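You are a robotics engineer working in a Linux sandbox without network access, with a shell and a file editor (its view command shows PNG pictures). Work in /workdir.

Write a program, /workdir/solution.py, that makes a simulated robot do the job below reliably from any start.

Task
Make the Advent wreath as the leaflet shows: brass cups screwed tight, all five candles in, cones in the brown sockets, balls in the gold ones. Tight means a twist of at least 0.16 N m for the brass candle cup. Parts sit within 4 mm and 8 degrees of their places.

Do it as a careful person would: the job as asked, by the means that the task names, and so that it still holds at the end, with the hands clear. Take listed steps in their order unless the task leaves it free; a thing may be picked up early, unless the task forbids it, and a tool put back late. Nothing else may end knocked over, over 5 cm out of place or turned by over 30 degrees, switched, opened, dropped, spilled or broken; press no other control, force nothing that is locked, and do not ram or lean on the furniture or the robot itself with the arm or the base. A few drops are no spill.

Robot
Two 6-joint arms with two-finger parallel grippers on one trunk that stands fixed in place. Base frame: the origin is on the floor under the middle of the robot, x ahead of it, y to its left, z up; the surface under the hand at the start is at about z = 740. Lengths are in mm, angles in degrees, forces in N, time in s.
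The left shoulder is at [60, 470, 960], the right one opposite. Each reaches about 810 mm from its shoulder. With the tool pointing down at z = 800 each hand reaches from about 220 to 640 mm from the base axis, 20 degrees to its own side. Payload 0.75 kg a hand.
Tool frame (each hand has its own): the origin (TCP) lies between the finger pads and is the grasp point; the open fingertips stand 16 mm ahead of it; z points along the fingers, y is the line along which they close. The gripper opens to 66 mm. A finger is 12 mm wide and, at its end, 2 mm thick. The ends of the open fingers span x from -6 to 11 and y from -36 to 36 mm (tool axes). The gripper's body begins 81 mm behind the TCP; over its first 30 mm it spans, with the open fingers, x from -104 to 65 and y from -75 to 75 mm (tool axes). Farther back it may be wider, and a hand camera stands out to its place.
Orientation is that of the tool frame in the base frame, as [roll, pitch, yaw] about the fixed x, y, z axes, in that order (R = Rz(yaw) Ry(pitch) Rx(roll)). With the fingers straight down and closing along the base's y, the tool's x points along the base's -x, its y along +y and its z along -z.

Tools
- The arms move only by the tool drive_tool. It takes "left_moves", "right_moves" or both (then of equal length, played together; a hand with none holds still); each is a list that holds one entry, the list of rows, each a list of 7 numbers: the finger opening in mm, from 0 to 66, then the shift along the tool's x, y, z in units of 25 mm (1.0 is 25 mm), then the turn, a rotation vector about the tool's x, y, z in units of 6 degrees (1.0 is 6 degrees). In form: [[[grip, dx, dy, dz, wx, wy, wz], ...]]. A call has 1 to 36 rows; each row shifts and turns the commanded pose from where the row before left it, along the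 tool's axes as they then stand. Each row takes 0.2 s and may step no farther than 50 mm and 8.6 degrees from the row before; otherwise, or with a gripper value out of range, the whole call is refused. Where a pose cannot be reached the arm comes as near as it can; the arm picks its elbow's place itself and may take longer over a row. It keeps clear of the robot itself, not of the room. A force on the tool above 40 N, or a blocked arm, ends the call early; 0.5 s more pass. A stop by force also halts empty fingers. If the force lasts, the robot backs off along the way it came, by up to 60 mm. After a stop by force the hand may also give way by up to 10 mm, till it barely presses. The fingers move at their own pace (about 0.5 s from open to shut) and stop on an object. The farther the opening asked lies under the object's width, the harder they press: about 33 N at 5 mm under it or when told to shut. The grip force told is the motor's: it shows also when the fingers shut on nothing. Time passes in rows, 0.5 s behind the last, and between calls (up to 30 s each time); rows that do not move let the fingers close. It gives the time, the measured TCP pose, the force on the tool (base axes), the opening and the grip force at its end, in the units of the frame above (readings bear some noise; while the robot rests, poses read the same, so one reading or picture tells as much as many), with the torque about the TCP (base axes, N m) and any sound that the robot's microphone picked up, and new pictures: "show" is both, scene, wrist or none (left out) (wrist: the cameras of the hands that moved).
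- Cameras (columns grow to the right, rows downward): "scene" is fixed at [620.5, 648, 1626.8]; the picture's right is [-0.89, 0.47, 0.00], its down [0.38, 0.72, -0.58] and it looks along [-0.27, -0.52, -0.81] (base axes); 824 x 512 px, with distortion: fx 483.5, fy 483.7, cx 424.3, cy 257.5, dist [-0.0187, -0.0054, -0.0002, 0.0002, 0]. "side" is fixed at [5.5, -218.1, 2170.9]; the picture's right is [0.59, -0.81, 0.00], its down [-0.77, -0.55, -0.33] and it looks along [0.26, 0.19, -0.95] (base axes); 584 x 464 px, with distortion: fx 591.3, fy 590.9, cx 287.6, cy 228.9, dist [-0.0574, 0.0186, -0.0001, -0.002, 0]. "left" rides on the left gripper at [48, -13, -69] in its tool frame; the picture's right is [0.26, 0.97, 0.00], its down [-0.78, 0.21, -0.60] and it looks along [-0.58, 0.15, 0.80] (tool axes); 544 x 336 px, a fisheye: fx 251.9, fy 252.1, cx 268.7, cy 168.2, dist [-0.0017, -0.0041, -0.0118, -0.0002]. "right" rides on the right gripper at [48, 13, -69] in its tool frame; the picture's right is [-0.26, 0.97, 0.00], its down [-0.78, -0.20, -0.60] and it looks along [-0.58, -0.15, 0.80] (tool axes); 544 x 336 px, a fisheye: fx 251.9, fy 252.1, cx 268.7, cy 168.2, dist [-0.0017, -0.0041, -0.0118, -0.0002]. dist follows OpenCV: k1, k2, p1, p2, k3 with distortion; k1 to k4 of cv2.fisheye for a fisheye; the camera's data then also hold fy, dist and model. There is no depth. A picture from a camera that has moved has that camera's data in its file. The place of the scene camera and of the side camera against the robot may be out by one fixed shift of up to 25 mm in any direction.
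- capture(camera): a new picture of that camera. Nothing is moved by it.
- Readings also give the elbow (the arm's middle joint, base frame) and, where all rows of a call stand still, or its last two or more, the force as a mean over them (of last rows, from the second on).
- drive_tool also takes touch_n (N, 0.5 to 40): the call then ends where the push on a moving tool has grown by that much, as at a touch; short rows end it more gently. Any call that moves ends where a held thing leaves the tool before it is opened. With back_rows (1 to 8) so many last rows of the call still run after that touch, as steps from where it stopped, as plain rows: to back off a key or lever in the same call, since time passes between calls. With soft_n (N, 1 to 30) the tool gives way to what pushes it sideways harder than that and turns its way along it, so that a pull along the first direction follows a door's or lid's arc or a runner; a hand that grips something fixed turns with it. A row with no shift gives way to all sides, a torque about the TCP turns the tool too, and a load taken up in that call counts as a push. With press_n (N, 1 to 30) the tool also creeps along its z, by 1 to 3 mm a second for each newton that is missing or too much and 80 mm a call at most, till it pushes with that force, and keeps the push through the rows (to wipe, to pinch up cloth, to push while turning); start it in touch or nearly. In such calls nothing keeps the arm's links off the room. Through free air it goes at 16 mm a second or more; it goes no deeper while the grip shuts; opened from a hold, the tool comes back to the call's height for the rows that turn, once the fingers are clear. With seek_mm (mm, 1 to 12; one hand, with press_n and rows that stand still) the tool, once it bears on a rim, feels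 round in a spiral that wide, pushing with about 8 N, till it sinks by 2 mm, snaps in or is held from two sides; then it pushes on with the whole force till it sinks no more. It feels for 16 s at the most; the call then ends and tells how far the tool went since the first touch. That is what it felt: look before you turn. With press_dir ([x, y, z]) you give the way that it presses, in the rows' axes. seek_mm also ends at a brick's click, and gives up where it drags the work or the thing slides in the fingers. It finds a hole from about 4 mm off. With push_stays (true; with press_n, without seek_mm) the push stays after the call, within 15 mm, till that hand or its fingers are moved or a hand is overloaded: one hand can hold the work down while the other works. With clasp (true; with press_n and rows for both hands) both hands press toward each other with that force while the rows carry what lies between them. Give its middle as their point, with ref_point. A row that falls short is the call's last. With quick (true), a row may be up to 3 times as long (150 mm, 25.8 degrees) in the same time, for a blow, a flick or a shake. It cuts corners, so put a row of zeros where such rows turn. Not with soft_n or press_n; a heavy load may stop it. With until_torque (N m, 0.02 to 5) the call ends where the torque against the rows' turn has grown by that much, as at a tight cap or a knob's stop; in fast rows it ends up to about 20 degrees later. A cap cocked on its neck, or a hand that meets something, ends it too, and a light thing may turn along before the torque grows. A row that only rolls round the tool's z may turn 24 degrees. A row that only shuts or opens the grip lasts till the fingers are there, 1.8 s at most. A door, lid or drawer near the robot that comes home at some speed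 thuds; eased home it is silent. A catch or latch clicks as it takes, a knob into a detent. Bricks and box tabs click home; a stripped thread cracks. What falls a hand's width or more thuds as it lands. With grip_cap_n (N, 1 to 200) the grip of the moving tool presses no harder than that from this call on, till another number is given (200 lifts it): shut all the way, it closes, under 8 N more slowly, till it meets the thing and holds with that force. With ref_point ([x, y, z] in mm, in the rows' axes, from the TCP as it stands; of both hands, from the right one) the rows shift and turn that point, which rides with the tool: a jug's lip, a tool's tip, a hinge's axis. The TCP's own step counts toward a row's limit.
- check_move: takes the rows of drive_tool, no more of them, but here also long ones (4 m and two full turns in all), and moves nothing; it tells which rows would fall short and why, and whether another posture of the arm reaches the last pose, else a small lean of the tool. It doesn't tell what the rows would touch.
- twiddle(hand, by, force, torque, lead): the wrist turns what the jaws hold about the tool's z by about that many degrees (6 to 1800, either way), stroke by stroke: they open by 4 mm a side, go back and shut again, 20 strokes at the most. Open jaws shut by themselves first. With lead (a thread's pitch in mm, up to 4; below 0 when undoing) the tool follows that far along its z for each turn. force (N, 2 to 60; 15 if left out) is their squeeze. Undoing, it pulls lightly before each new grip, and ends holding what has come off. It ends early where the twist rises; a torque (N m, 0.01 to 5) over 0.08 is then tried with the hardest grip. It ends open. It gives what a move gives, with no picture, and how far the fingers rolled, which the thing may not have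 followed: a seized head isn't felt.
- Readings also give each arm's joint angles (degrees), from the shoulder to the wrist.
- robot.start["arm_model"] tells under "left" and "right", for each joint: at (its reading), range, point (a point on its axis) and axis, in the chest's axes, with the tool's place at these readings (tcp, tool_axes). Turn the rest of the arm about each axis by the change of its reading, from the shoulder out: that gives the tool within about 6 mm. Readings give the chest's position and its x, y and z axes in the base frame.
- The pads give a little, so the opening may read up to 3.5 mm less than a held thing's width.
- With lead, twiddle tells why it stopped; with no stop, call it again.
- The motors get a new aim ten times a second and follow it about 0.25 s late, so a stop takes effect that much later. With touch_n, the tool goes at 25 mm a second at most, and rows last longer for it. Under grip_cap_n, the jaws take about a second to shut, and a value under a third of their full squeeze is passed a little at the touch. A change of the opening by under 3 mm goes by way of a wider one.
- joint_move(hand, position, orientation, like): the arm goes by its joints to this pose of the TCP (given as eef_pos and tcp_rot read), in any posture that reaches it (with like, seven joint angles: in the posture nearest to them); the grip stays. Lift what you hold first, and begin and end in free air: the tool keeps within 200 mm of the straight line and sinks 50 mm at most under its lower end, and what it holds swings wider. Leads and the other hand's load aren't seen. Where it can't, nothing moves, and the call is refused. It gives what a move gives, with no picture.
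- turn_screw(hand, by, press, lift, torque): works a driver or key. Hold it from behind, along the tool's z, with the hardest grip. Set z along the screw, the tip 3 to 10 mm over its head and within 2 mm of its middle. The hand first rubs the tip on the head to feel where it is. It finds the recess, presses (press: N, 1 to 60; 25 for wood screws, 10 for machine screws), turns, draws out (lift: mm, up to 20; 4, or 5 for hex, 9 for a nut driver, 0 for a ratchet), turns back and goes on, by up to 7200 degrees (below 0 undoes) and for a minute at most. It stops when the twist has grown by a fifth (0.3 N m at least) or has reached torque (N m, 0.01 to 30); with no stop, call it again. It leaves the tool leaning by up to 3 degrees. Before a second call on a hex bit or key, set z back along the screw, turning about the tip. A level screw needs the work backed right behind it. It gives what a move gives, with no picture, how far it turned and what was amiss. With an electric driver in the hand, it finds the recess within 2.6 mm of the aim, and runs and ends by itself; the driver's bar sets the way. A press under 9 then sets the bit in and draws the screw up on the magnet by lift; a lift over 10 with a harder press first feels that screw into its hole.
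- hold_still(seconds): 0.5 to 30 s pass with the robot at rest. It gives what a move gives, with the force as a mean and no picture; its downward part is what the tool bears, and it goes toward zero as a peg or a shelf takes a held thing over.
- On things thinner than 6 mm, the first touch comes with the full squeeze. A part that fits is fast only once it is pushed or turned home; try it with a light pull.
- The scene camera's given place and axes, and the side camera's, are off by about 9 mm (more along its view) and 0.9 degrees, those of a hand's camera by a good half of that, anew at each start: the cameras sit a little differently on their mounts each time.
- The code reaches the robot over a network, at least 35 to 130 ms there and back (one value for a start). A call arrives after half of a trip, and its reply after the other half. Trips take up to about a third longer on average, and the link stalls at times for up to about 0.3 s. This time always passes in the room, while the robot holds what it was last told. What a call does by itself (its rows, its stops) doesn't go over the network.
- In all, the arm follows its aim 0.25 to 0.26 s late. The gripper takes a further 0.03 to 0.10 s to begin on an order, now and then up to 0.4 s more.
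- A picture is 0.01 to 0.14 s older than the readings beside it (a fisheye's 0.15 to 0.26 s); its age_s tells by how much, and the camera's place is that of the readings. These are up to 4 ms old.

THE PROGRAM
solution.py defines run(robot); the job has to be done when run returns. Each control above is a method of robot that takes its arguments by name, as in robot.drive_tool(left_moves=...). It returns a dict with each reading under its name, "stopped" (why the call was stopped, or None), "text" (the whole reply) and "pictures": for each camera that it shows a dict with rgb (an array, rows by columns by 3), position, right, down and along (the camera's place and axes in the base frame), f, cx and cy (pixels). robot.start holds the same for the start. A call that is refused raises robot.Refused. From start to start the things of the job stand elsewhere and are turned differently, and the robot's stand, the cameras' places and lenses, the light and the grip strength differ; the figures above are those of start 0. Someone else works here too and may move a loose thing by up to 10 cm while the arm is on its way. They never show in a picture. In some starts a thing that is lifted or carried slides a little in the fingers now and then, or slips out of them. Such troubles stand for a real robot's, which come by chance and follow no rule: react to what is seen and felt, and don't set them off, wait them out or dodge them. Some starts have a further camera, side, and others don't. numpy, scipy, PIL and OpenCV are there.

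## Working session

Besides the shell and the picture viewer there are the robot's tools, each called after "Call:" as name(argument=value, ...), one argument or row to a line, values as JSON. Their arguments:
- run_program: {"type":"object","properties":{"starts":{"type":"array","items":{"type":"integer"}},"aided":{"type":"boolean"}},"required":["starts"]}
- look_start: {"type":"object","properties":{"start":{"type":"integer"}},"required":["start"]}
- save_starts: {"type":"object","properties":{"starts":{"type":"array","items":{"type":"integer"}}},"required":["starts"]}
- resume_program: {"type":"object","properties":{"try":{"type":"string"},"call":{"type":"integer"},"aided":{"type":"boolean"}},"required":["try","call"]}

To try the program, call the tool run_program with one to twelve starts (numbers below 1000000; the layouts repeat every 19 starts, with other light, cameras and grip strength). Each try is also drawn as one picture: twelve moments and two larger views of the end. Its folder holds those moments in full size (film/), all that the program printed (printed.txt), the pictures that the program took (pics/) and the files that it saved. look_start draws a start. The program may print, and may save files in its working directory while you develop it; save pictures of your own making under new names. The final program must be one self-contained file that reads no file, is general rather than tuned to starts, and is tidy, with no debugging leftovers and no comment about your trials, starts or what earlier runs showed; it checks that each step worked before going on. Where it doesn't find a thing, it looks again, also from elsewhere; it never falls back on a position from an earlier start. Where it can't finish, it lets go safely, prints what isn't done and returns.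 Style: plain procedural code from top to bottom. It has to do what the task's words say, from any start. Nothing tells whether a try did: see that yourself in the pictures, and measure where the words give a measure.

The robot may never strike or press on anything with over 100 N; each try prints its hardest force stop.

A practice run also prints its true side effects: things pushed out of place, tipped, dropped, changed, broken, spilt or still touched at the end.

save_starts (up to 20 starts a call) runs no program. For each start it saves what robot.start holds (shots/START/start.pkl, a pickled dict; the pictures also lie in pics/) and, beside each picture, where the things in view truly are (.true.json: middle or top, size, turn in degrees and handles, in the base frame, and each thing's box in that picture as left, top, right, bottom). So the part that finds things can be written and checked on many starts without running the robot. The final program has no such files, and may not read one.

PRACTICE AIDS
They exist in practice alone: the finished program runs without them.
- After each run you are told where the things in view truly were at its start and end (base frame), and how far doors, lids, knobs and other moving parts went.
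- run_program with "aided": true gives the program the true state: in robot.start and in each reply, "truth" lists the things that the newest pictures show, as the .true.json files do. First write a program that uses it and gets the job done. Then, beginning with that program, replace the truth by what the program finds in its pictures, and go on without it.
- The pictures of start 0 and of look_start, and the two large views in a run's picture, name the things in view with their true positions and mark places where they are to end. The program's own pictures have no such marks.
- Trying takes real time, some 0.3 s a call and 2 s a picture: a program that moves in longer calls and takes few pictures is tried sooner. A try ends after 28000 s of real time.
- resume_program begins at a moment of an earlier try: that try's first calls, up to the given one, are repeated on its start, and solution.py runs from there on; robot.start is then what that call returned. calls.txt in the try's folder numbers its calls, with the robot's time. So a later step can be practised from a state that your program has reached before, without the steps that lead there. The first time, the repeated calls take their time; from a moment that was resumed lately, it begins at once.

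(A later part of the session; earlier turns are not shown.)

```bash
cd /workdir/dev; ls; wc -l p*.py; cat p1_base.py p2_motion.py
```

```text
__pycache__
b1.py
ba0.py
build.py
c1.py
c2.py
c3.py
c4.py
cam.py
core.py
dv.py
e1.py
e2.py
e3.py
ed.py
ex.py
fit0.py
g1.py
g2.py
g3.py
g4.py
k1.py
k2.py
k3.py
kin.py
lg
m1.py
m2.py
m3.py
m4.py
m5.py
mont.py
mp.py
p1_base.py
p2_motion.py
p3_vision.py
p4_ring.py
p5_things.py
p6_plan.py
p7_skills.py
p8_run.py
p9_debug.py
s1.py
show.py
sm
steps.txt
t1.py
t2.py
t3.py
tries
x1.py
x2.py
x3.py
x4.py
xlib.py
zz.py
  115 p1_base.py
  182 p2_motion.py
  225 p3_vision.py
  197 p4_ring.py
  404 p5_things.py
  273 p6_plan.py
  399 p7_skills.py
   96 p8_run.py
   57 p9_debug.py
 1948 total
"""Assemble the Advent wreath in the leaflet's order: cups, pillar, cones, balls, red candles.

Lengths are in mm. Each arm first calibrates itself and its camera against the ring;
after that every grasp and insertion is aimed by fitting outlines in the wrist pictures.
"""
import cv2
import numpy as np
from scipy.optimize import least_squares
from scipy.spatial.distance import cdist
from scipy.spatial.transform import Rotation

# ---------------------------------------------------------------- geometry

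TABLE = 740.0
UP = np.array([0.0, 0.0, 1.0])
SIDE = {"left": 1.0, "right": -1.0}
OTHER = {"left": "right", "right": "left"}
UPPER_ARM, ELBOW_STEP, FOREARM, HAND_LENGTH = 300.0, 59.55, 300.0, 199.8
JOINT_LOW = np.radians([-170, -100, 24, -170, -100, -170])
JOINT_HIGH = np.radians([170, 67, 172, 170, 122, 170])
OPEN = 66.0

ARM = {}      # per hand: readings, command, calibration, what it holds
WORLD = {}    # the robot and all that is known about the table


class Trouble(Exception):
    """A step did not work; the caller may look again and retry."""


def unit(v):
    return v / (np.linalg.norm(v, axis=-1, keepdims=True) + 1e-12)


def rot_y(a):
    c, s = np.cos(a), np.sin(a)
    return np.array([[c, 0, s], [0, 1, 0], [-s, 0, c]])


def rot_z(a):
    c, s = np.cos(a), np.sin(a)
    return np.array([[c, -s, 0], [s, c, 0], [0, 0, 1]])


def from_vector(v):
    return cv2.Rodrigues(np.asarray(v, float))[0]


def to_vector(R):
    return Rotation.from_matrix(R).as_rotvec()


def pointing(yaw, pitch=0.0):
    """Tool axes: fingers down, leaning forward by pitch toward the direction yaw (degrees)."""
    return rot_z(np.radians(yaw)) @ rot_y(np.radians(180.0 - pitch))


def shoulder(hand):
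    return np.array([60.0, 470.0 * SIDE[hand], 960.0])


def bearing(hand, point):
    d = np.asarray(point, float)[:2] - shoulder(hand)[:2]
    return np.degrees(np.arctan2(d[1], d[0]))


def chain(hand, q):
    """Tool place and axes, and each joint's place and axis."""
    R1 = rot_z(q[0])
    R2 = R1 @ rot_y(q[1])
    R3 = R2 @ rot_y(q[2])
    R4 = R3 @ rot_z(q[3])
    R5 = R4 @ rot_y(q[4])
    R6 = R5 @ rot_z(q[5])
    base = shoulder(hand)
    elbow = base + R2 @ [ELBOW_STEP, 0, UPPER_ARM]
    wrist = elbow + FOREARM * R3[:, 2]
    places = np.array([base, base, elbow, wrist, wrist, wrist])
    axes = np.array([UP, R2[:, 1], R3[:, 1], R4[:, 2], R5[:, 1], R6[:, 2]])
    return wrist + HAND_LENGTH * R6[:, 2], R6, places, axes


def forward(hand, q):
    return chain(hand, q)[:2]


def jacobian(hand, q, point=None):
    p, _, places, axes = chain(hand, q)
    return np.vstack([np.cross(axes, (p if point is None else point) - places).T, axes.T])


def inverse(hand, p, R):
    """Joint angles for a tool pose (elbow up, wrist bent down), or None if out of reach."""
    w = p - HAND_LENGTH * R[:, 2] - shoulder(hand)
    reach = np.hypot(w[0], w[1])
    link, step = np.hypot(ELBOW_STEP, UPPER_ARM), np.arctan2(ELBOW_STEP, UPPER_ARM)
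    cosine = (w @ w - link ** 2 - FOREARM ** 2) / (2 * link * FOREARM)
    if abs(cosine) > 1:
        return None
    bend = np.arccos(cosine)
    waist = np.arctan2(w[1], w[0])
    lean = np.arctan2(reach, w[2]) - np.arctan2(FOREARM * np.sin(bend), link + FOREARM * np.cos(bend)) - step
    M = (rot_z(waist) @ rot_y(lean + bend + step)).T @ R
    return np.array([waist, lean, bend + step, np.arctan2(M[1, 2], M[0, 2]),
                     np.arccos(np.clip(M[2, 2], -1, 1)), np.arctan2(M[2, 1], -M[2, 0])])


def joints_for(hand, p, R):
    """The motor angles that truly put the tool at this pose, or None if the arm cannot."""
    q = inverse(hand, np.asarray(p, float), R)
    if q is None:
        return None
    q = q - ARM[hand]["offset"]
    return q if np.all(q > JOINT_LOW) and np.all(q < JOINT_HIGH) else None


# ---------------------------------------------------------------- motion

# Friction: a moving joint comes to rest this far behind its aim.
LAG = np.radians([0.32, 0.66, 0.48, 0.10, 0.12, 0.25])


def read_pose(reply, hand):
    return (np.array(reply[hand + "_eef_pos"], float),
            Rotation.from_euler("xyz", reply[hand + "_tcp_rot"], degrees=True).as_matrix())


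def note(reply):
    """Take over a reply's readings; the finely read tool pose sharpens the joint angles."""
    for hand, arm in ARM.items():
        if hand + "_eef_pos" not in reply:
            continue
        s = -SIDE[hand]
        q = np.radians(np.array(reply[hand + "_joint angles"], float)[[0, 1, 3, 4, 5, 6]]) * [s, 1, 1, s, 1, s]
        p, R = read_pose(reply, hand)
        p0, R0 = forward(hand, q)
        weight = np.array([10.0] * 3 + [1200.0] * 3)
        J = jacobian(hand, q) * weight[:, None]
        error = np.r_[p - p0, to_vector(R @ R0.T)] * weight
        arm["q"] = q + np.linalg.solve(J.T @ J + 600.0 ** 2 * np.eye(6), J.T @ error)
        arm["p"], arm["R"] = forward(hand, arm["q"] + arm["offset"])
        arm["readings"] = list(reply[hand + "_joint angles"])
        arm["width"] = reply[hand + "_grip_width"]
        arm["squeeze"] = reply[hand + "_gripper_force"]
        arm["wrench"] = np.r_[reply[hand + "_ft_force"], reply[hand + "_wrist_torque"]]
    return reply


def droop(hand, q):
    """How far each joint settles beyond its command: the arm's weight, and a part learned on the way."""
    elbow, wrist = (chain(hand, q)[2][2:4] - shoulder(hand)) @ radial(q[0])
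    return np.radians([0, (wrist + 0.6 * elbow) / 485, (wrist - elbow) / 540, 0, 0.07, 0]) + ARM[hand]["bias"]


def drive(hand, aims, grip=None, rest=0, **options):
    """Play a list of joint aims as rows of the drive tool; returns why it stopped early, or None."""
    arm = ARM[hand]
    if grip is not None:
        arm["grip"] = float(np.clip(grip, 0, OPEN))
    p0, R0 = forward(hand, arm["command"])
    rows = []
    for q in aims:
        arm["command"] = q - droop(hand, q)
        p1, R1 = forward(hand, arm["command"])
        turn = to_vector(R0.T @ R1)
        n = int(max(np.linalg.norm(p1 - p0) / 45, np.degrees(np.linalg.norm(turn)) / 8)) + 1
        for k in range(n):
            shift = (R0 @ from_vector(turn * k / n)).T @ (p1 - p0) / n
            rows.append([arm["grip"], *(shift / 25).tolist(), *(np.degrees(turn) / n / 6).tolist()])
        p0, R0 = p1, R1
    rows += [[arm["grip"], 0, 0, 0, 0, 0, 0]] * rest
    for first in range(0, len(rows), 36):
        reply = note(WORLD["robot"].drive_tool(**{hand + "_moves": [rows[first:first + 36]]}, **options))
        if reply["stopped"] or "out of reach" in reply["text"]:
            arm.update(command=arm["q"].copy(), adrift=True)
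            if arm["held"] and "left the tool" in reply["text"]:
                arm["held"] = None
                raise Trouble("a part slipped out of the %s hand" % hand)
            return reply["stopped"] or "out of reach"
    return None


def anchor(hand):
    """In free air, give the arm an absolute command where it is, so that later rows start from a known one."""
    arm = ARM[hand]
    command = arm["q"] - droop(hand, arm["q"])
    p, R = forward(hand, command)
    try:
        note(WORLD["robot"].joint_move(hand=hand, position=p.tolist(), like=arm["readings"],
                                       orientation=Rotation.from_matrix(R).as_euler("xyz", degrees=True).tolist()))
        arm.update(command=command, adrift=False)
    except WORLD["robot"].Refused:
        pass


def follow(hand, path, grip=None, **options):
    """Move the joints through these angles, leading each by its friction lag."""
    arm = ARM[hand]
    aims, lead, last, run = [], np.zeros(6), arm["q"], np.zeros(6)
    for q in path:
        moving = np.abs(q - last) > np.radians(0.06)
        run = np.where(moving, run * (run * (q - last) > 0) + q - last, run)
        lead, last = np.sign(run) * LAG, np.where(moving, q, last)
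        aims.append(q + lead)
    stopped = drive(hand, aims, grip, **options)
    if path and not stopped:
        DEBUG('   follow', hand, np.degrees(arm["q"] - path[-1]), np.sign(run) * (np.abs(run) > np.radians(1.5)), np.degrees(arm["bias"]))
        arm["bias"] += 0.2 * np.clip(arm["q"] - path[-1], -0.01, 0.01) * (np.abs(run) > np.radians(1.5)) * (not arm["adrift"])
    return stopped


def reachable(hand, p, R):
    q = joints_for(hand, p, R)
    if q is None:
        raise Trouble("the %s hand cannot reach %s" % (hand, np.round(p)))
    return q


def here(hand):
    return ARM[hand]["p"].copy(), ARM[hand]["R"].copy()


def move(hand, p, R, step=30.0):
    """Take the tool along a straight line to a pose."""
    p0, R0 = here(hand)
    turn = to_vector(R0.T @ R)
    n = int(max(np.linalg.norm(p - p0) / step, np.degrees(np.linalg.norm(turn)) / 6)) + 1
    return follow(hand, [reachable(hand, p0 + (p - p0) * s, R0 @ from_vector(turn * s)) for s in np.arange(1, n + 1) / n])


def tip_at(hand, tip):
    return ARM[hand]["p"] + ARM[hand]["R"] @ tip


def nudge(hand, tip, target, height=1.0, step=6.0, **options):
    """A slow, short move of a point of the tool. Waist and elbow stick and slip, so they are left at rest."""
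    arm = ARM[hand]
    start = tip_at(hand, tip)
    free = [1, 3, 4] if abs(target[2] - start[2]) > height else [3, 4]
    n = int(np.linalg.norm(target - start) / step) + 1
    q, aims = arm["q"].copy(), []
    for k in range(1, n + 1):
        for _ in range(2):
            p, R = forward(hand, q + arm["offset"])
            J = jacobian(hand, q + arm["offset"], p + R @ tip)[:len(free), free]
            miss = start + (target - start) * k / n - p - R @ tip
            q[free] += np.linalg.solve(J.T @ J + 100 * np.eye(len(free)), J.T @ miss[:len(free)])
        aims.append(q + np.sign(q - arm["q"]) * LAG)
    return drive(hand, aims, **options)


def settle(hand, tip, target, across=1.0, height=1.5, tries=4):
    """Nudge until that point of the tool has arrived."""
    for _ in range(tries):
        miss = target - tip_at(hand, tip)
        DEBUG('   miss', miss)
        if np.hypot(miss[0], miss[1]) < across and abs(miss[2]) < height:
            return
        if np.hypot(miss[0], miss[1]) > 4.5:
            move(hand, ARM[hand]["p"] + miss, ARM[hand]["R"], step=10)
        else:
            nudge(hand, tip, target, height)


def set_grip(hand, width):
    return drive(hand, [], width, rest=1)


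def roll(hand, degrees, per_row, **options):
    """Turn the wrist alone, clockwise as the hand sees it; returns why it stopped early, or None."""
    arm = ARM[hand]
    n = int(abs(degrees) / per_row) + 1
    reply = note(WORLD["robot"].drive_tool(**{hand + "_moves": [[[arm["grip"], 0, 0, 0, 0, 0, degrees / n / 6]] * n]},
                                           **options))
    arm["command"] = arm["command"] + np.radians([0, 0, 0, 0, 0, degrees])
    if reply["stopped"]:
        arm.update(command=arm["q"].copy(), adrift=True)
    return reply["stopped"]


def between(hand, q0, q1):
    """Joint angles evenly from one posture to another, in steps of about one drive row."""
    (p0, _), (p1, _) = forward(hand, q0), forward(hand, q1)
    n = int(max(np.linalg.norm(p1 - p0) / 36, np.degrees(np.abs(q1 - q0).max()) / 6)) + 1
    return [q0 + (q1 - q0) * k / n for k in range(1, n + 1)]


def swing(hand, p, R):
    """Go straight in joint space to a pose; only for use above everything on the table."""
    goal = joints_for(hand, p, R)
    if goal is None or follow(hand, between(hand, ARM[hand]["q"], goal)):
        raise Trouble("the %s hand did not get to %s" % (hand, np.round(p)))


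def parking(hand):
    return np.array([250.0, 400 * SIDE[hand], 1030]), pointing(-20 * SIDE[hand])
```

```bash
cd /workdir/dev; cat p3_vision.py p4_ring.py
```

```text
# ---------------------------------------------------------------- pictures

# Corners of one finger: tool x, distance outward from its pad, tool z.
FINGER = np.array([(9, 0, 17.5), (-0.5, 0, 17), (9, 2, 17), (-0.5, 2, 17), (-15, 0, -45), (22, 0, -45),
                   (20, 16, -28), (-12, 16, -28), (22, 40, -45), (-20, 40, -45), (-22, 0, -80), (25, 0, -80),
                   (25, 42, -80), (-22, 42, -80)], float)


def project(view, points):
    """Fisheye pixel positions of points in the base frame."""
    Q = (np.asarray(points, float) - view["c"]) @ view["R"]
    r = np.hypot(Q[..., 0], Q[..., 1]) + 1e-9
    angle = np.arctan2(r, Q[..., 2])
    a2, d = np.minimum(angle, 1.35) ** 2, view["dist"]
    s = angle * (1 + a2 * (d[0] + a2 * (d[1] + a2 * (d[2] + a2 * d[3])))) / r
    return np.stack([view["cx"] + view["f"] * Q[..., 0] * s, view["cy"] + view["fy"] * Q[..., 1] * s], -1)


def sample(image, uv, border=cv2.BORDER_CONSTANT):
    uv = np.asarray(uv, np.float32)
    return cv2.remap(image, uv[..., 0], uv[..., 1], cv2.INTER_LINEAR, borderMode=border)


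def ramp(x, low, high):
    return np.clip((x - low) / (high - low), 0, 1)


def table_colour(rgb):
    """The wood's colour in this camera, as a reference for white balance and brightness."""
    x = rgb[::3, ::3].reshape(-1, 3).astype(float) + 1
    warm, yellow = np.log(x[:, 0] / x[:, 1]), np.log(x[:, 1] / x[:, 2])
    wood = (x[:, 1] > 60) & (warm > -0.03) & (warm < 0.4) & (yellow > 0.13) & (yellow < 0.6)
    return np.median(x[wood], 0) if wood.sum() > 100 else np.array([170.0, 148.0, 115.0])


def colour_maps(rgb, wood):
    """How much each pixel looks like each material, from 0 to 1."""
    x = cv2.GaussianBlur(rgb.astype(np.float32), (0, 0), 0.7) / np.float32(wood) + 0.05
    warm, yellow, light = np.log(x[..., 0] / x[..., 1]), np.log(x[..., 1] / x[..., 2]), x.mean(2)
    gold = ramp(yellow, 0.1, 0.45) * ramp(warm, -0.2, -0.05) * ramp(warm, 0.7, 0.45)
    green = ramp(warm, -0.12, -0.3)
    return {"gold": gold,
            "shiny": np.maximum(gold, ramp(light, 0.5, 0.9) * ramp(warm, -0.3, -0.15)),
            "brown": ramp(warm, -0.12, 0.18),
            "green": green * ramp(light, 0.9, 0.6),
            "stem": ramp(light, 0.5, 0.25) * ramp(warm, 0.0, -0.12),
            "cone": ramp(warm - 0.3 * (light - 0.35), 0.03, 0.14) * ramp(yellow, 0.55, 0.35) * ramp(warm, 0.7, 0.5),
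            "red": ramp(warm, 0.45, 0.8),
            "timber": ramp(warm, 0.06, 0.13) * ramp(warm, 0.6, 0.45) * ramp(yellow, 0.45, 0.3) * ramp(light, 0.45, 0.6),
            "wax": ramp(warm + yellow, 0.08, -0.2) * ramp(light, 0.3, 0.5),
            "card": ramp(yellow, -0.05, -0.13) * ramp(light, 0.35, 0.55)}


def paint(view, mask, points, value, grow=0):
    """Fill the picture of the convex hull of these points."""
    pairs = points[:, None] + (points[None] - points[:, None]) * np.linspace(0, 0.5, 5)[:, None, None, None]
    uv = project(view, pairs.reshape(-1, 3) if len(points) < 20 else points)
    hull = cv2.convexHull(np.clip(uv, -2000, 2000).round().astype(np.int32))
    cv2.fillConvexPoly(mask, hull, float(value))
    if grow:
        cv2.polylines(mask, [hull], True, float(value), 2 * grow)


def place_camera(view):
    """Set the camera's true pose, and what the fingers hide, from the arm's calibration."""
    arm = ARM[view["hand"]]
    view["tool"] = p, R = forward(view["hand"], view["q"] + arm["offset"])
    view["c"], view["R"] = p + R @ arm["camera"][0], R @ arm["camera"][1]
    rows, columns = view["image"].shape[:2]
    free = np.zeros((rows, columns), np.uint8)
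    cv2.circle(free, (columns // 2, rows // 2), columns // 2 - 12, 1, -1)
    free[:3] = free[-3:] = 0
    for side in (1, -1):
        corners = FINGER * [1, side, 1] + [0, side * view["width"] / 2, 0]
        for part in (corners[:8], corners[4:]):
            paint(view, free, p + part @ R.T, 0, grow=2)
    view["free"] = free
    return view


def make_view(hand, picture, q, width):
    view = {key: picture[key] for key in ("f", "fy", "cx", "cy", "dist")}
    view.update(hand=hand, q=q.copy(), width=width, image=picture["rgb"].astype(np.float32),
                maps=colour_maps(picture["rgb"], ARM[hand]["wood"]))
    return place_camera(view)


def look(hand):
    """A picture from the resting hand."""
    arm = ARM[hand]
    drive(hand, [arm["q"]], rest=1)
    picture = WORLD["robot"].capture(camera=hand)["pictures"][hand]
    arm["view"] = make_view(hand, picture, arm["q"], arm["width"])
    return arm["view"]


# ---------------------------------------------------------------- outline fitting

def radial(a):
    return np.stack([np.cos(a), np.sin(a), 0 * a], -1)


def oriented(points, tangents, normals, eye):
    """For edge points, the outward directions square to both the edge and the line of sight."""
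    outward = unit(np.cross(points - eye, tangents))
    return points, outward * np.sign((outward * normals).sum(1))[:, None]


def silhouette(profile, eye, step):
    """Outline of a body of revolution; its profile lists (radius, height) from the bottom up."""
    profile = np.array(profile, float)
    away, toward = np.hypot(eye[0], eye[1]) + 1e-6, np.arctan2(eye[1], eye[0])
    d = np.diff(profile, axis=0)
    length = np.hypot(d[:, 0], d[:, 1])
    out, up = d[:, 1] / length, -d[:, 0] / length
    points, tangents, normals = [], [], []
    for i in range(len(d)):
        if abs(out[i]) > 1e-6:
            n = max(1, round(length[i] / step))
            r, z = (profile[i] + np.outer((np.arange(n) + 0.5) / n, d[i])).T
            cosine = (r - up[i] / out[i] * (eye[2] - z)) / away
            seen = np.abs(cosine) < 1
            for side in (1, -1):
                e = radial(toward + side * np.arccos(cosine[seen]))
                points.append(e * r[seen, None] + np.outer(z[seen], UP))
                tangents.append(e * d[i, 0] + d[i, 1] * UP)
                normals.append(e * out[i] + up[i] * UP)
        if i and d[i - 1, 0] * d[i, 1] > d[i - 1, 1] * d[i, 0]:
            r, z = profile[i]
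            n = max(8, int(2 * np.pi * r / step))
            a = (np.arange(n) + 0.5) * 2 * np.pi / n
            facing = [out[k] * (away * np.cos(a) - r) + up[k] * (eye[2] - z) for k in (i - 1, i)]
            e = radial(a[facing[0] * facing[1] < 0] + toward)
            points.append(e * r + z * UP)
            tangents.append(np.cross(UP, e))
            normals.append(e * (out[i] + out[i - 1]) + (up[i] + up[i - 1]) * UP)
    P, M = oriented(np.concatenate(points), np.concatenate(tangents), np.concatenate(normals), eye)
    outer = ~pierces(profile, eye, P + 0.3 * M)
    return P[outer], M[outer]


def pierces(profile, eye, points):
    """Whether the sight lines through these points meet the body of revolution."""
    profile = np.array(profile, float)
    slices = np.concatenate([profile[:-1] + np.diff(profile, axis=0) * s for s in (0, 0.25, 0.5, 0.75)])
    ray = points - eye
    reach = (slices[:, 1] - eye[2]) / np.where(np.abs(ray[:, 2:]) < 1e-6, 1e-6, ray[:, 2:])
    return ((np.hypot(eye[0] + reach * ray[:, :1], eye[1] + reach * ray[:, 1:2]) < slices[:, 0]) & (reach > 0)).any(1)


def circle(radius, z, eye, step):
    n = max(8, int(2 * np.pi * radius / step))
    e = radial(np.arange(n) * 2 * np.pi / n)
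    return oriented(e * radius + z * UP, np.cross(UP, e), e, eye)


def tube(radius, bottom, top):
    return [(0, bottom), (radius, bottom), (radius, top), (0, top)]


def find_edges(view, material, uv, normal, span):
    """Along each normal: where the material ends (pixels from uv), and how clearly; "any" takes any contrast."""
    t = np.arange(-span - 3, span + 3.01, 0.5)
    grid = uv[:, None] + normal[:, None] * t[:, None]
    colour = sample(view["image"], grid, cv2.BORDER_REPLICATE)
    values = np.log(colour + 12) if material == "any" else \
        sample(view["maps"][material], grid, cv2.BORDER_REPLICATE)[..., None]
    total = np.pad(np.cumsum(values, 1), ((0, 0), (1, 0), (0, 0)))
    i = np.arange(6, len(t) - 6)
    drop = (total[:, i] - total[:, i - 5] - total[:, i + 6] + total[:, i + 1]) / 5
    drop = np.linalg.norm(drop, axis=2) / (np.linalg.norm(drop, axis=2) + 0.15) if material == "any" else drop[..., 0]
    rows = np.arange(len(uv))
    best = np.argmax(drop * (1 - 0.3 * (t[i] / span) ** 2), 1)
    window = colour[rows[:, None], best[:, None] + np.arange(13)]
    contrast = window[:, -3:].mean(1) - window[:, :3].mean(1)
    slope = np.maximum(0, (np.diff(window, axis=1) * contrast[:, None]).sum(2)) ** 2 + 1e-6
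    return t[best + 6] + (slope * (np.arange(12) - 5.5) / 2).sum(1) / slope.sum(1), drop[rows, best]


def match_edges(view, edges, p, R, span):
    """Per visible edge point: its miss in pixels, its weight and the miss's rate with the pose."""
    parts = [e for e in edges((view["c"] - p) @ R) if len(e[0])]
    P = p + np.concatenate([e[0] for e in parts]) @ R.T
    M = np.concatenate([e[1] for e in parts]) @ R.T
    material = np.concatenate([[e[2]] * len(e[0]) for e in parts])
    label = np.concatenate([[e[3]] * len(e[0]) for e in parts])
    uv = project(view, P)
    seen = sample(view["free"], uv[None])[0] > 0
    if "depth" in view:
        seen &= sample(view["depth"], uv[None].round())[0] > np.linalg.norm(P - view["c"], axis=1)
    P, M, material, label, uv = P[seen], M[seen], material[seen], label[seen], uv[seen]
    along = unit(project(view, P + 0.1 * unit(np.cross(M, P - view["c"]))) - uv)
    rate = (project(view, P + 0.1 * M) - uv) / 0.1
    rate -= along * (rate * along).sum(1)[:, None]
    miss, clear = np.zeros(len(P)), np.zeros(len(P))
    for name in set(material):
        m = material == name
        miss[m], clear[m] = find_edges(view, name, uv[m], unit(rate[m]), span)
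    J = np.hstack([M, np.cross(P - p, M)]) * np.linalg.norm(rate, axis=1)[:, None]
    return miss, ramp(clear, 0.15, 0.45), J, label, uv


def doubt(place, turn):
    """Information matrix of a pose known to so many mm and degrees, per axis."""
    return np.diag(1 / np.r_[np.ones(3) * place, np.radians(np.ones(3) * turn)] ** 2)


def fit(views, edges, p, R, prior, spans=(10, 6, 4, 3), slack=1.0, centre=None):
    """Move a body until its edges lie on those in the pictures; slack is the model's roughness in pixels."""
    p0, R0 = (p, R) if centre is None else centre
    for span in spans:
        miss, weight, J, label, uv = [np.concatenate(x) for x in zip(*[match_edges(v, edges, p, R, span) for v in views])]
        x, x0 = np.zeros(6), np.r_[p - p0, to_vector(R @ R0.T)]
        for k in range(5):
            scale = max(0.6 * slack, span / (2 + k))
            w = weight / (1 + ((miss - J @ x) / scale) ** 2) ** 2 / scale ** 2 / 4
            information = J.T @ (J * w[:, None])
            x = np.linalg.solve(information + prior, J.T @ (w * miss) - prior @ x0)
        p, R = p + x[:3], from_vector(x[3:]) @ R
    good = (np.abs(miss - J @ x) < 1.3 * slack) & (weight > 0.3)
    return {"p": p, "R": R, "good": good, "count": int(good.sum()), "share": good.sum() / (len(good) + 1),
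            "label": label, "uv": uv, "information": information,
            "spread": np.sqrt(np.diag(np.linalg.inv(information + prior)))}


# ---------------------------------------------------------------- the ring

# Twelve places round the ring, 30 degrees apart: brown socket, gold socket, stud, and so on.
RING_RADIUS, SOCKET_TOP, WASHER_TOP = 122.0, 38.0, 21.5
PLACES = RING_RADIUS * radial(np.radians(30.0 * np.arange(12) - 15))
CENTRE = 12
SOCKET, DISH = tube(7.4, 19.7, SOCKET_TOP), tube(30.8, 7.4, 22.4)


def spot(place, height):
    """The point at this height above the table over a place of the ring."""
    p, R = WORLD["ring"]
    return np.r_[p[:2], TABLE + height] + (0 if place == CENTRE else R @ PLACES[place])


def mounted(kind):
    """The parts of this kind on the ring, by place."""
    return {t["place"]: t for t in WORLD["things"] if t["kind"] == kind and t["place"] is not None}


def set_ring(p, R):
    """Take a new pose of the ring; what is on it goes along."""
    WORLD["ring"] = np.r_[p[:2], TABLE], level(R)
    for thing in WORLD["things"]:
        if thing["place"] is not None:
            thing["p"] = spot(thing["place"], SEAT[thing["kind"]])


def ring_edges(eye):
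    """The edges of the ring and its cups, in its frame (origin on the table)."""
    cups, edges = mounted("cup"), []
    for k, place in enumerate(PLACES):
        local = eye - place
        step = np.linalg.norm(local - 30 * UP) / 84
        if k % 3 < 2:
            P, M = silhouette(SOCKET, local, step)
            edges.append((P + place, M, "shiny" if k % 3 else "brown", k))
        elif k in cups:
            P, M = silhouette(SHAPE["cup"], local - SEAT["cup"] * UP, 1.4 * step)
            edges.append((P + place + SEAT["cup"] * UP, M, "gold", k))
        else:
            P, M = circle(11.0, WASHER_TOP, local, step)
            edges.append((P + place, M, "shiny", k))
    step = np.linalg.norm(eye) / 50
    edges.append((*silhouette(DISH, eye, step), "gold", CENTRE))
    for k in range(4):
        along, across = rot_z(k * np.pi / 2).T[:2]
        for out in (across, -across):
            top = eye @ out < 11.8
            P = np.outer(np.arange(38, 76, step), along) + 11.8 * out + 6.9 * top * UP
            P, M = oriented(P, along, out + (UP if top else -UP), eye)
            keep = ~pierces(DISH, eye, P)
            edges.append((P[keep], M[keep], "green", CENTRE + 1))
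    return edges


def top_view(view, material, xs, ys, z):
    """A material's map laid out on a level plane, and where the picture shows that plane."""
    X, Y = np.meshgrid(xs, ys, indexing="ij")
    uv = project(view, np.stack([X, Y, np.full_like(X, z)], -1))
    seen = sample(view["free"], uv).astype(np.float32)
    return sample(view["maps"][material], uv) * seen, seen


def search_ring(view):
    """Find the ring anywhere on the table in one picture from above; None if it is not there."""
    xs, ys = np.arange(100.0, 750, 3), np.arange(-450.0, 400, 3)
    green, seen = top_view(view, "green", xs, ys, TABLE + 20)
    r = np.hypot(*np.meshgrid(np.arange(-60, 61) * 3.0, np.arange(-60, 61) * 3.0))
    band, beside = (r > 95) & (r < 150), ((r > 40) & (r < 80)) | ((r > 165) & (r < 180))
    score = cv2.filter2D(green, -1, np.float32(band / band.sum() - beside / beside.sum()), borderType=cv2.BORDER_CONSTANT)
    i, j = np.unravel_index(np.argmax(score), score.shape)
    if score[i, j] < 0.15:
        return None
    maps = [cv2.GaussianBlur(top_view(view, m, xs, ys, TABLE + z)[0], (0, 0), 1.5)
            for m, z in (("brown", 32), ("gold", 30), ("gold", 22))]
    maps[0] = maps[0] - 2 * maps[1]
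    guesses = []
    for yaw in to_vector(WORLD["ring"][1])[2] + np.radians(np.arange(-45, 45, 2.5)):
        spots = PLACES @ rot_z(yaw).T / 3
        di, dj = np.meshgrid(np.arange(-6, 7), np.arange(-6, 7), indexing="ij")
        total = sum(sample(maps[k % 3], np.stack([j + dj + s[1], i + di + s[0]], -1)) for k, s in enumerate(spots))
        n = np.argmax(total)
        guesses.append((total.flat[n], yaw, xs[i] + 3 * di.flat[n], ys[j] + 3 * dj.flat[n]))
    fits = [fit([view], ring_edges, np.array([x, y, TABLE]), rot_z(yaw), doubt(12, 3), (8, 6, 4, 3, 3))
            for _, yaw, x, y in sorted(guesses, reverse=True)[:3]]
    best = max(fits, key=lambda f: f["count"])
    return best if best["share"] > 0.5 and best["count"] > 60 else None


def level(R):
    """The turn about the vertical that is nearest to these axes."""
    return rot_z(np.arctan2(R[1, 0] - R[0, 1], R[0, 0] + R[1, 1]))


def solve_calibration():
    """Both arms' joint offsets and camera mounts, and the ring's pose, that explain all sightings of the ring."""
    ring_p, ring_R = WORLD["ring"]
    per_arm = np.r_[np.radians([2.0, 0.7, 0.7, 2.5, 2.5, 3.0]), [5.0] * 3, np.radians([0.6] * 3)]
    expected = np.r_[per_arm, per_arm, 50, 50, 0.2]

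    def unpack(y):
        x = y * expected
        arms = {hand: (e[:6], ARM[hand]["mount"][0] + e[6:9], from_vector(e[9:]) @ ARM[hand]["mount"][1])
                for hand, e in zip(SIDE, (x[:12], x[12:24]))}
        return arms, (np.array([ring_p[0] + x[24], ring_p[1] + x[25], TABLE]), rot_z(x[26]) @ ring_R)

    def misfit(y):
        arms, (p1, R1) = unpack(y)
        errors = [y]
        for hand, q, seen_p, seen_R, weight in WORLD["sightings"]:
            offset, camera_p, camera_R = arms[hand]
            p, R = forward(hand, q + offset)
            c, C = p + R @ camera_p, R @ camera_R
            turn = C @ seen_R @ R1.T
            errors.append(weight @ np.r_[c + C @ seen_p - p1, (turn - turn.T)[[2, 0, 1], [1, 2, 0]] / 2])
        return np.concatenate(errors)

    solved = least_squares(misfit, np.r_[WORLD["calibration"], 0, 0, 0], loss="soft_l1", f_scale=2.5, max_nfev=12).x
    WORLD["calibration"], WORLD["misfit"] = solved[:24], np.sqrt(np.mean(misfit(solved) ** 2))
    arms, WORLD["ring"] = unpack(solved)
    for hand, arm in ARM.items():
        arm["offset"], arm["camera"] = arms[hand][0], arms[hand][1:]
        arm["p"], arm["R"] = forward(hand, arm["q"] + arm["offset"])


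def sighting(view, found):
    """The ring's pose in the camera's frame, with a weight that allows for the arm's play."""
    lever = np.eye(6)
    lever[:3, 3:] = np.cross(np.eye(3), found["p"] - view["c"]).T
    covariance = np.linalg.inv(found["information"] + doubt(50, 20)) + lever @ np.linalg.inv(doubt(0.4, 0.12)) @ lever.T
    weight = np.linalg.cholesky(np.linalg.inv(covariance)).T
    return view["hand"], view["q"], (found["p"] - view["c"]) @ view["R"], view["R"].T @ found["R"], weight


def add_sighting(view, first):
    """Find the ring in a picture and improve the calibration with it."""
    found = None if first else fit([view], ring_edges, *WORLD["ring"], doubt(12, 3), (12, 8, 5, 3, 3))
    if found is None or found["share"] < 0.6:
        found = search_ring(view)
    if found is None:
        return False
    if not WORLD["sightings"]:
        set_ring(found["p"], found["R"])
    WORLD["sightings"].append(sighting(view, found))
    solve_calibration()
    hand = view["hand"]; DEBUG(hand, 'cal', view, found, np.degrees(ARM[hand]['offset']), ARM[hand]['camera'][0], WORLD['ring'][0], WORLD['misfit'])
    return True


def sight_ring(hand):
    """Look at the ring from several postures; returns how often it was seen."""
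    seen = 0
    # distance short of the ring's centre, height above the table, turn from the arm's bearing, pitch
    for back, height, turn, pitch in ((120, 230, 0, -8), (110, 190, 0, 0), (80, 170, -65, 0), (90, 145, -30, 20),
                                      (110, 140, 0, 35), (90, 145, 30, 20), (80, 170, 65, 0), (110, 140, 0, 0),
                                      (170, 250, -45 * SIDE[OTHER[hand]], -10)):
        centre = WORLD["ring"][0]
        yaw = bearing(hand, centre)
        R = pointing(yaw + turn, pitch)
        p = centre - back * radial(np.radians(yaw)) + height * UP
        while joints_for(hand, p + 15 * radial(np.radians(yaw)), R) is None and np.linalg.norm(p - centre) < 400:
            p = p - 10 * radial(np.radians(yaw))
        swing(hand, p, R)
        seen += add_sighting(look(hand), first=seen == 0)
    swing(hand, *parking(hand))
    return seen


def calibrate():
    """Solve for both arms' and cameras' errors; begin anew if the sightings do not agree."""
    swing("left", *parking("left"))
    for _ in range(3):
        WORLD.update(sightings=[], calibration=np.zeros(24))
        if min(sight_ring("right"), sight_ring("left")) >= 5 and WORLD["misfit"] < 3:
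            return
    raise Trouble("the ring was not seen well enough")


def begin(robot):
    start = robot.start
    WORLD.update(robot=robot, things=[], boxes={}, surveys=0,
                 ring=(np.array([400.0, -50.0, TABLE]), np.eye(3)),
                 leaflet=(np.array([620.0, -50.0, TABLE]), np.eye(3)))
    for hand in SIDE:
        picture = start["pictures"][hand]
        p, R = read_pose(start, hand)
        axes = Rotation.from_matrix(np.array([picture["right"], picture["down"], picture["along"]]).T).as_matrix()
        mount = R.T @ (np.array(picture["position"]) - p), R.T @ axes
        ARM[hand] = {"offset": np.zeros(6), "bias": np.zeros(6), "mount": mount, "camera": mount,
                     "grip": OPEN, "held": None, "adrift": True, "wood": table_colour(picture["rgb"])}
    note(start)
    for hand, arm in ARM.items():
        arm["command"] = arm["q"] - droop(hand, arm["q"])
        anchor(hand)
```

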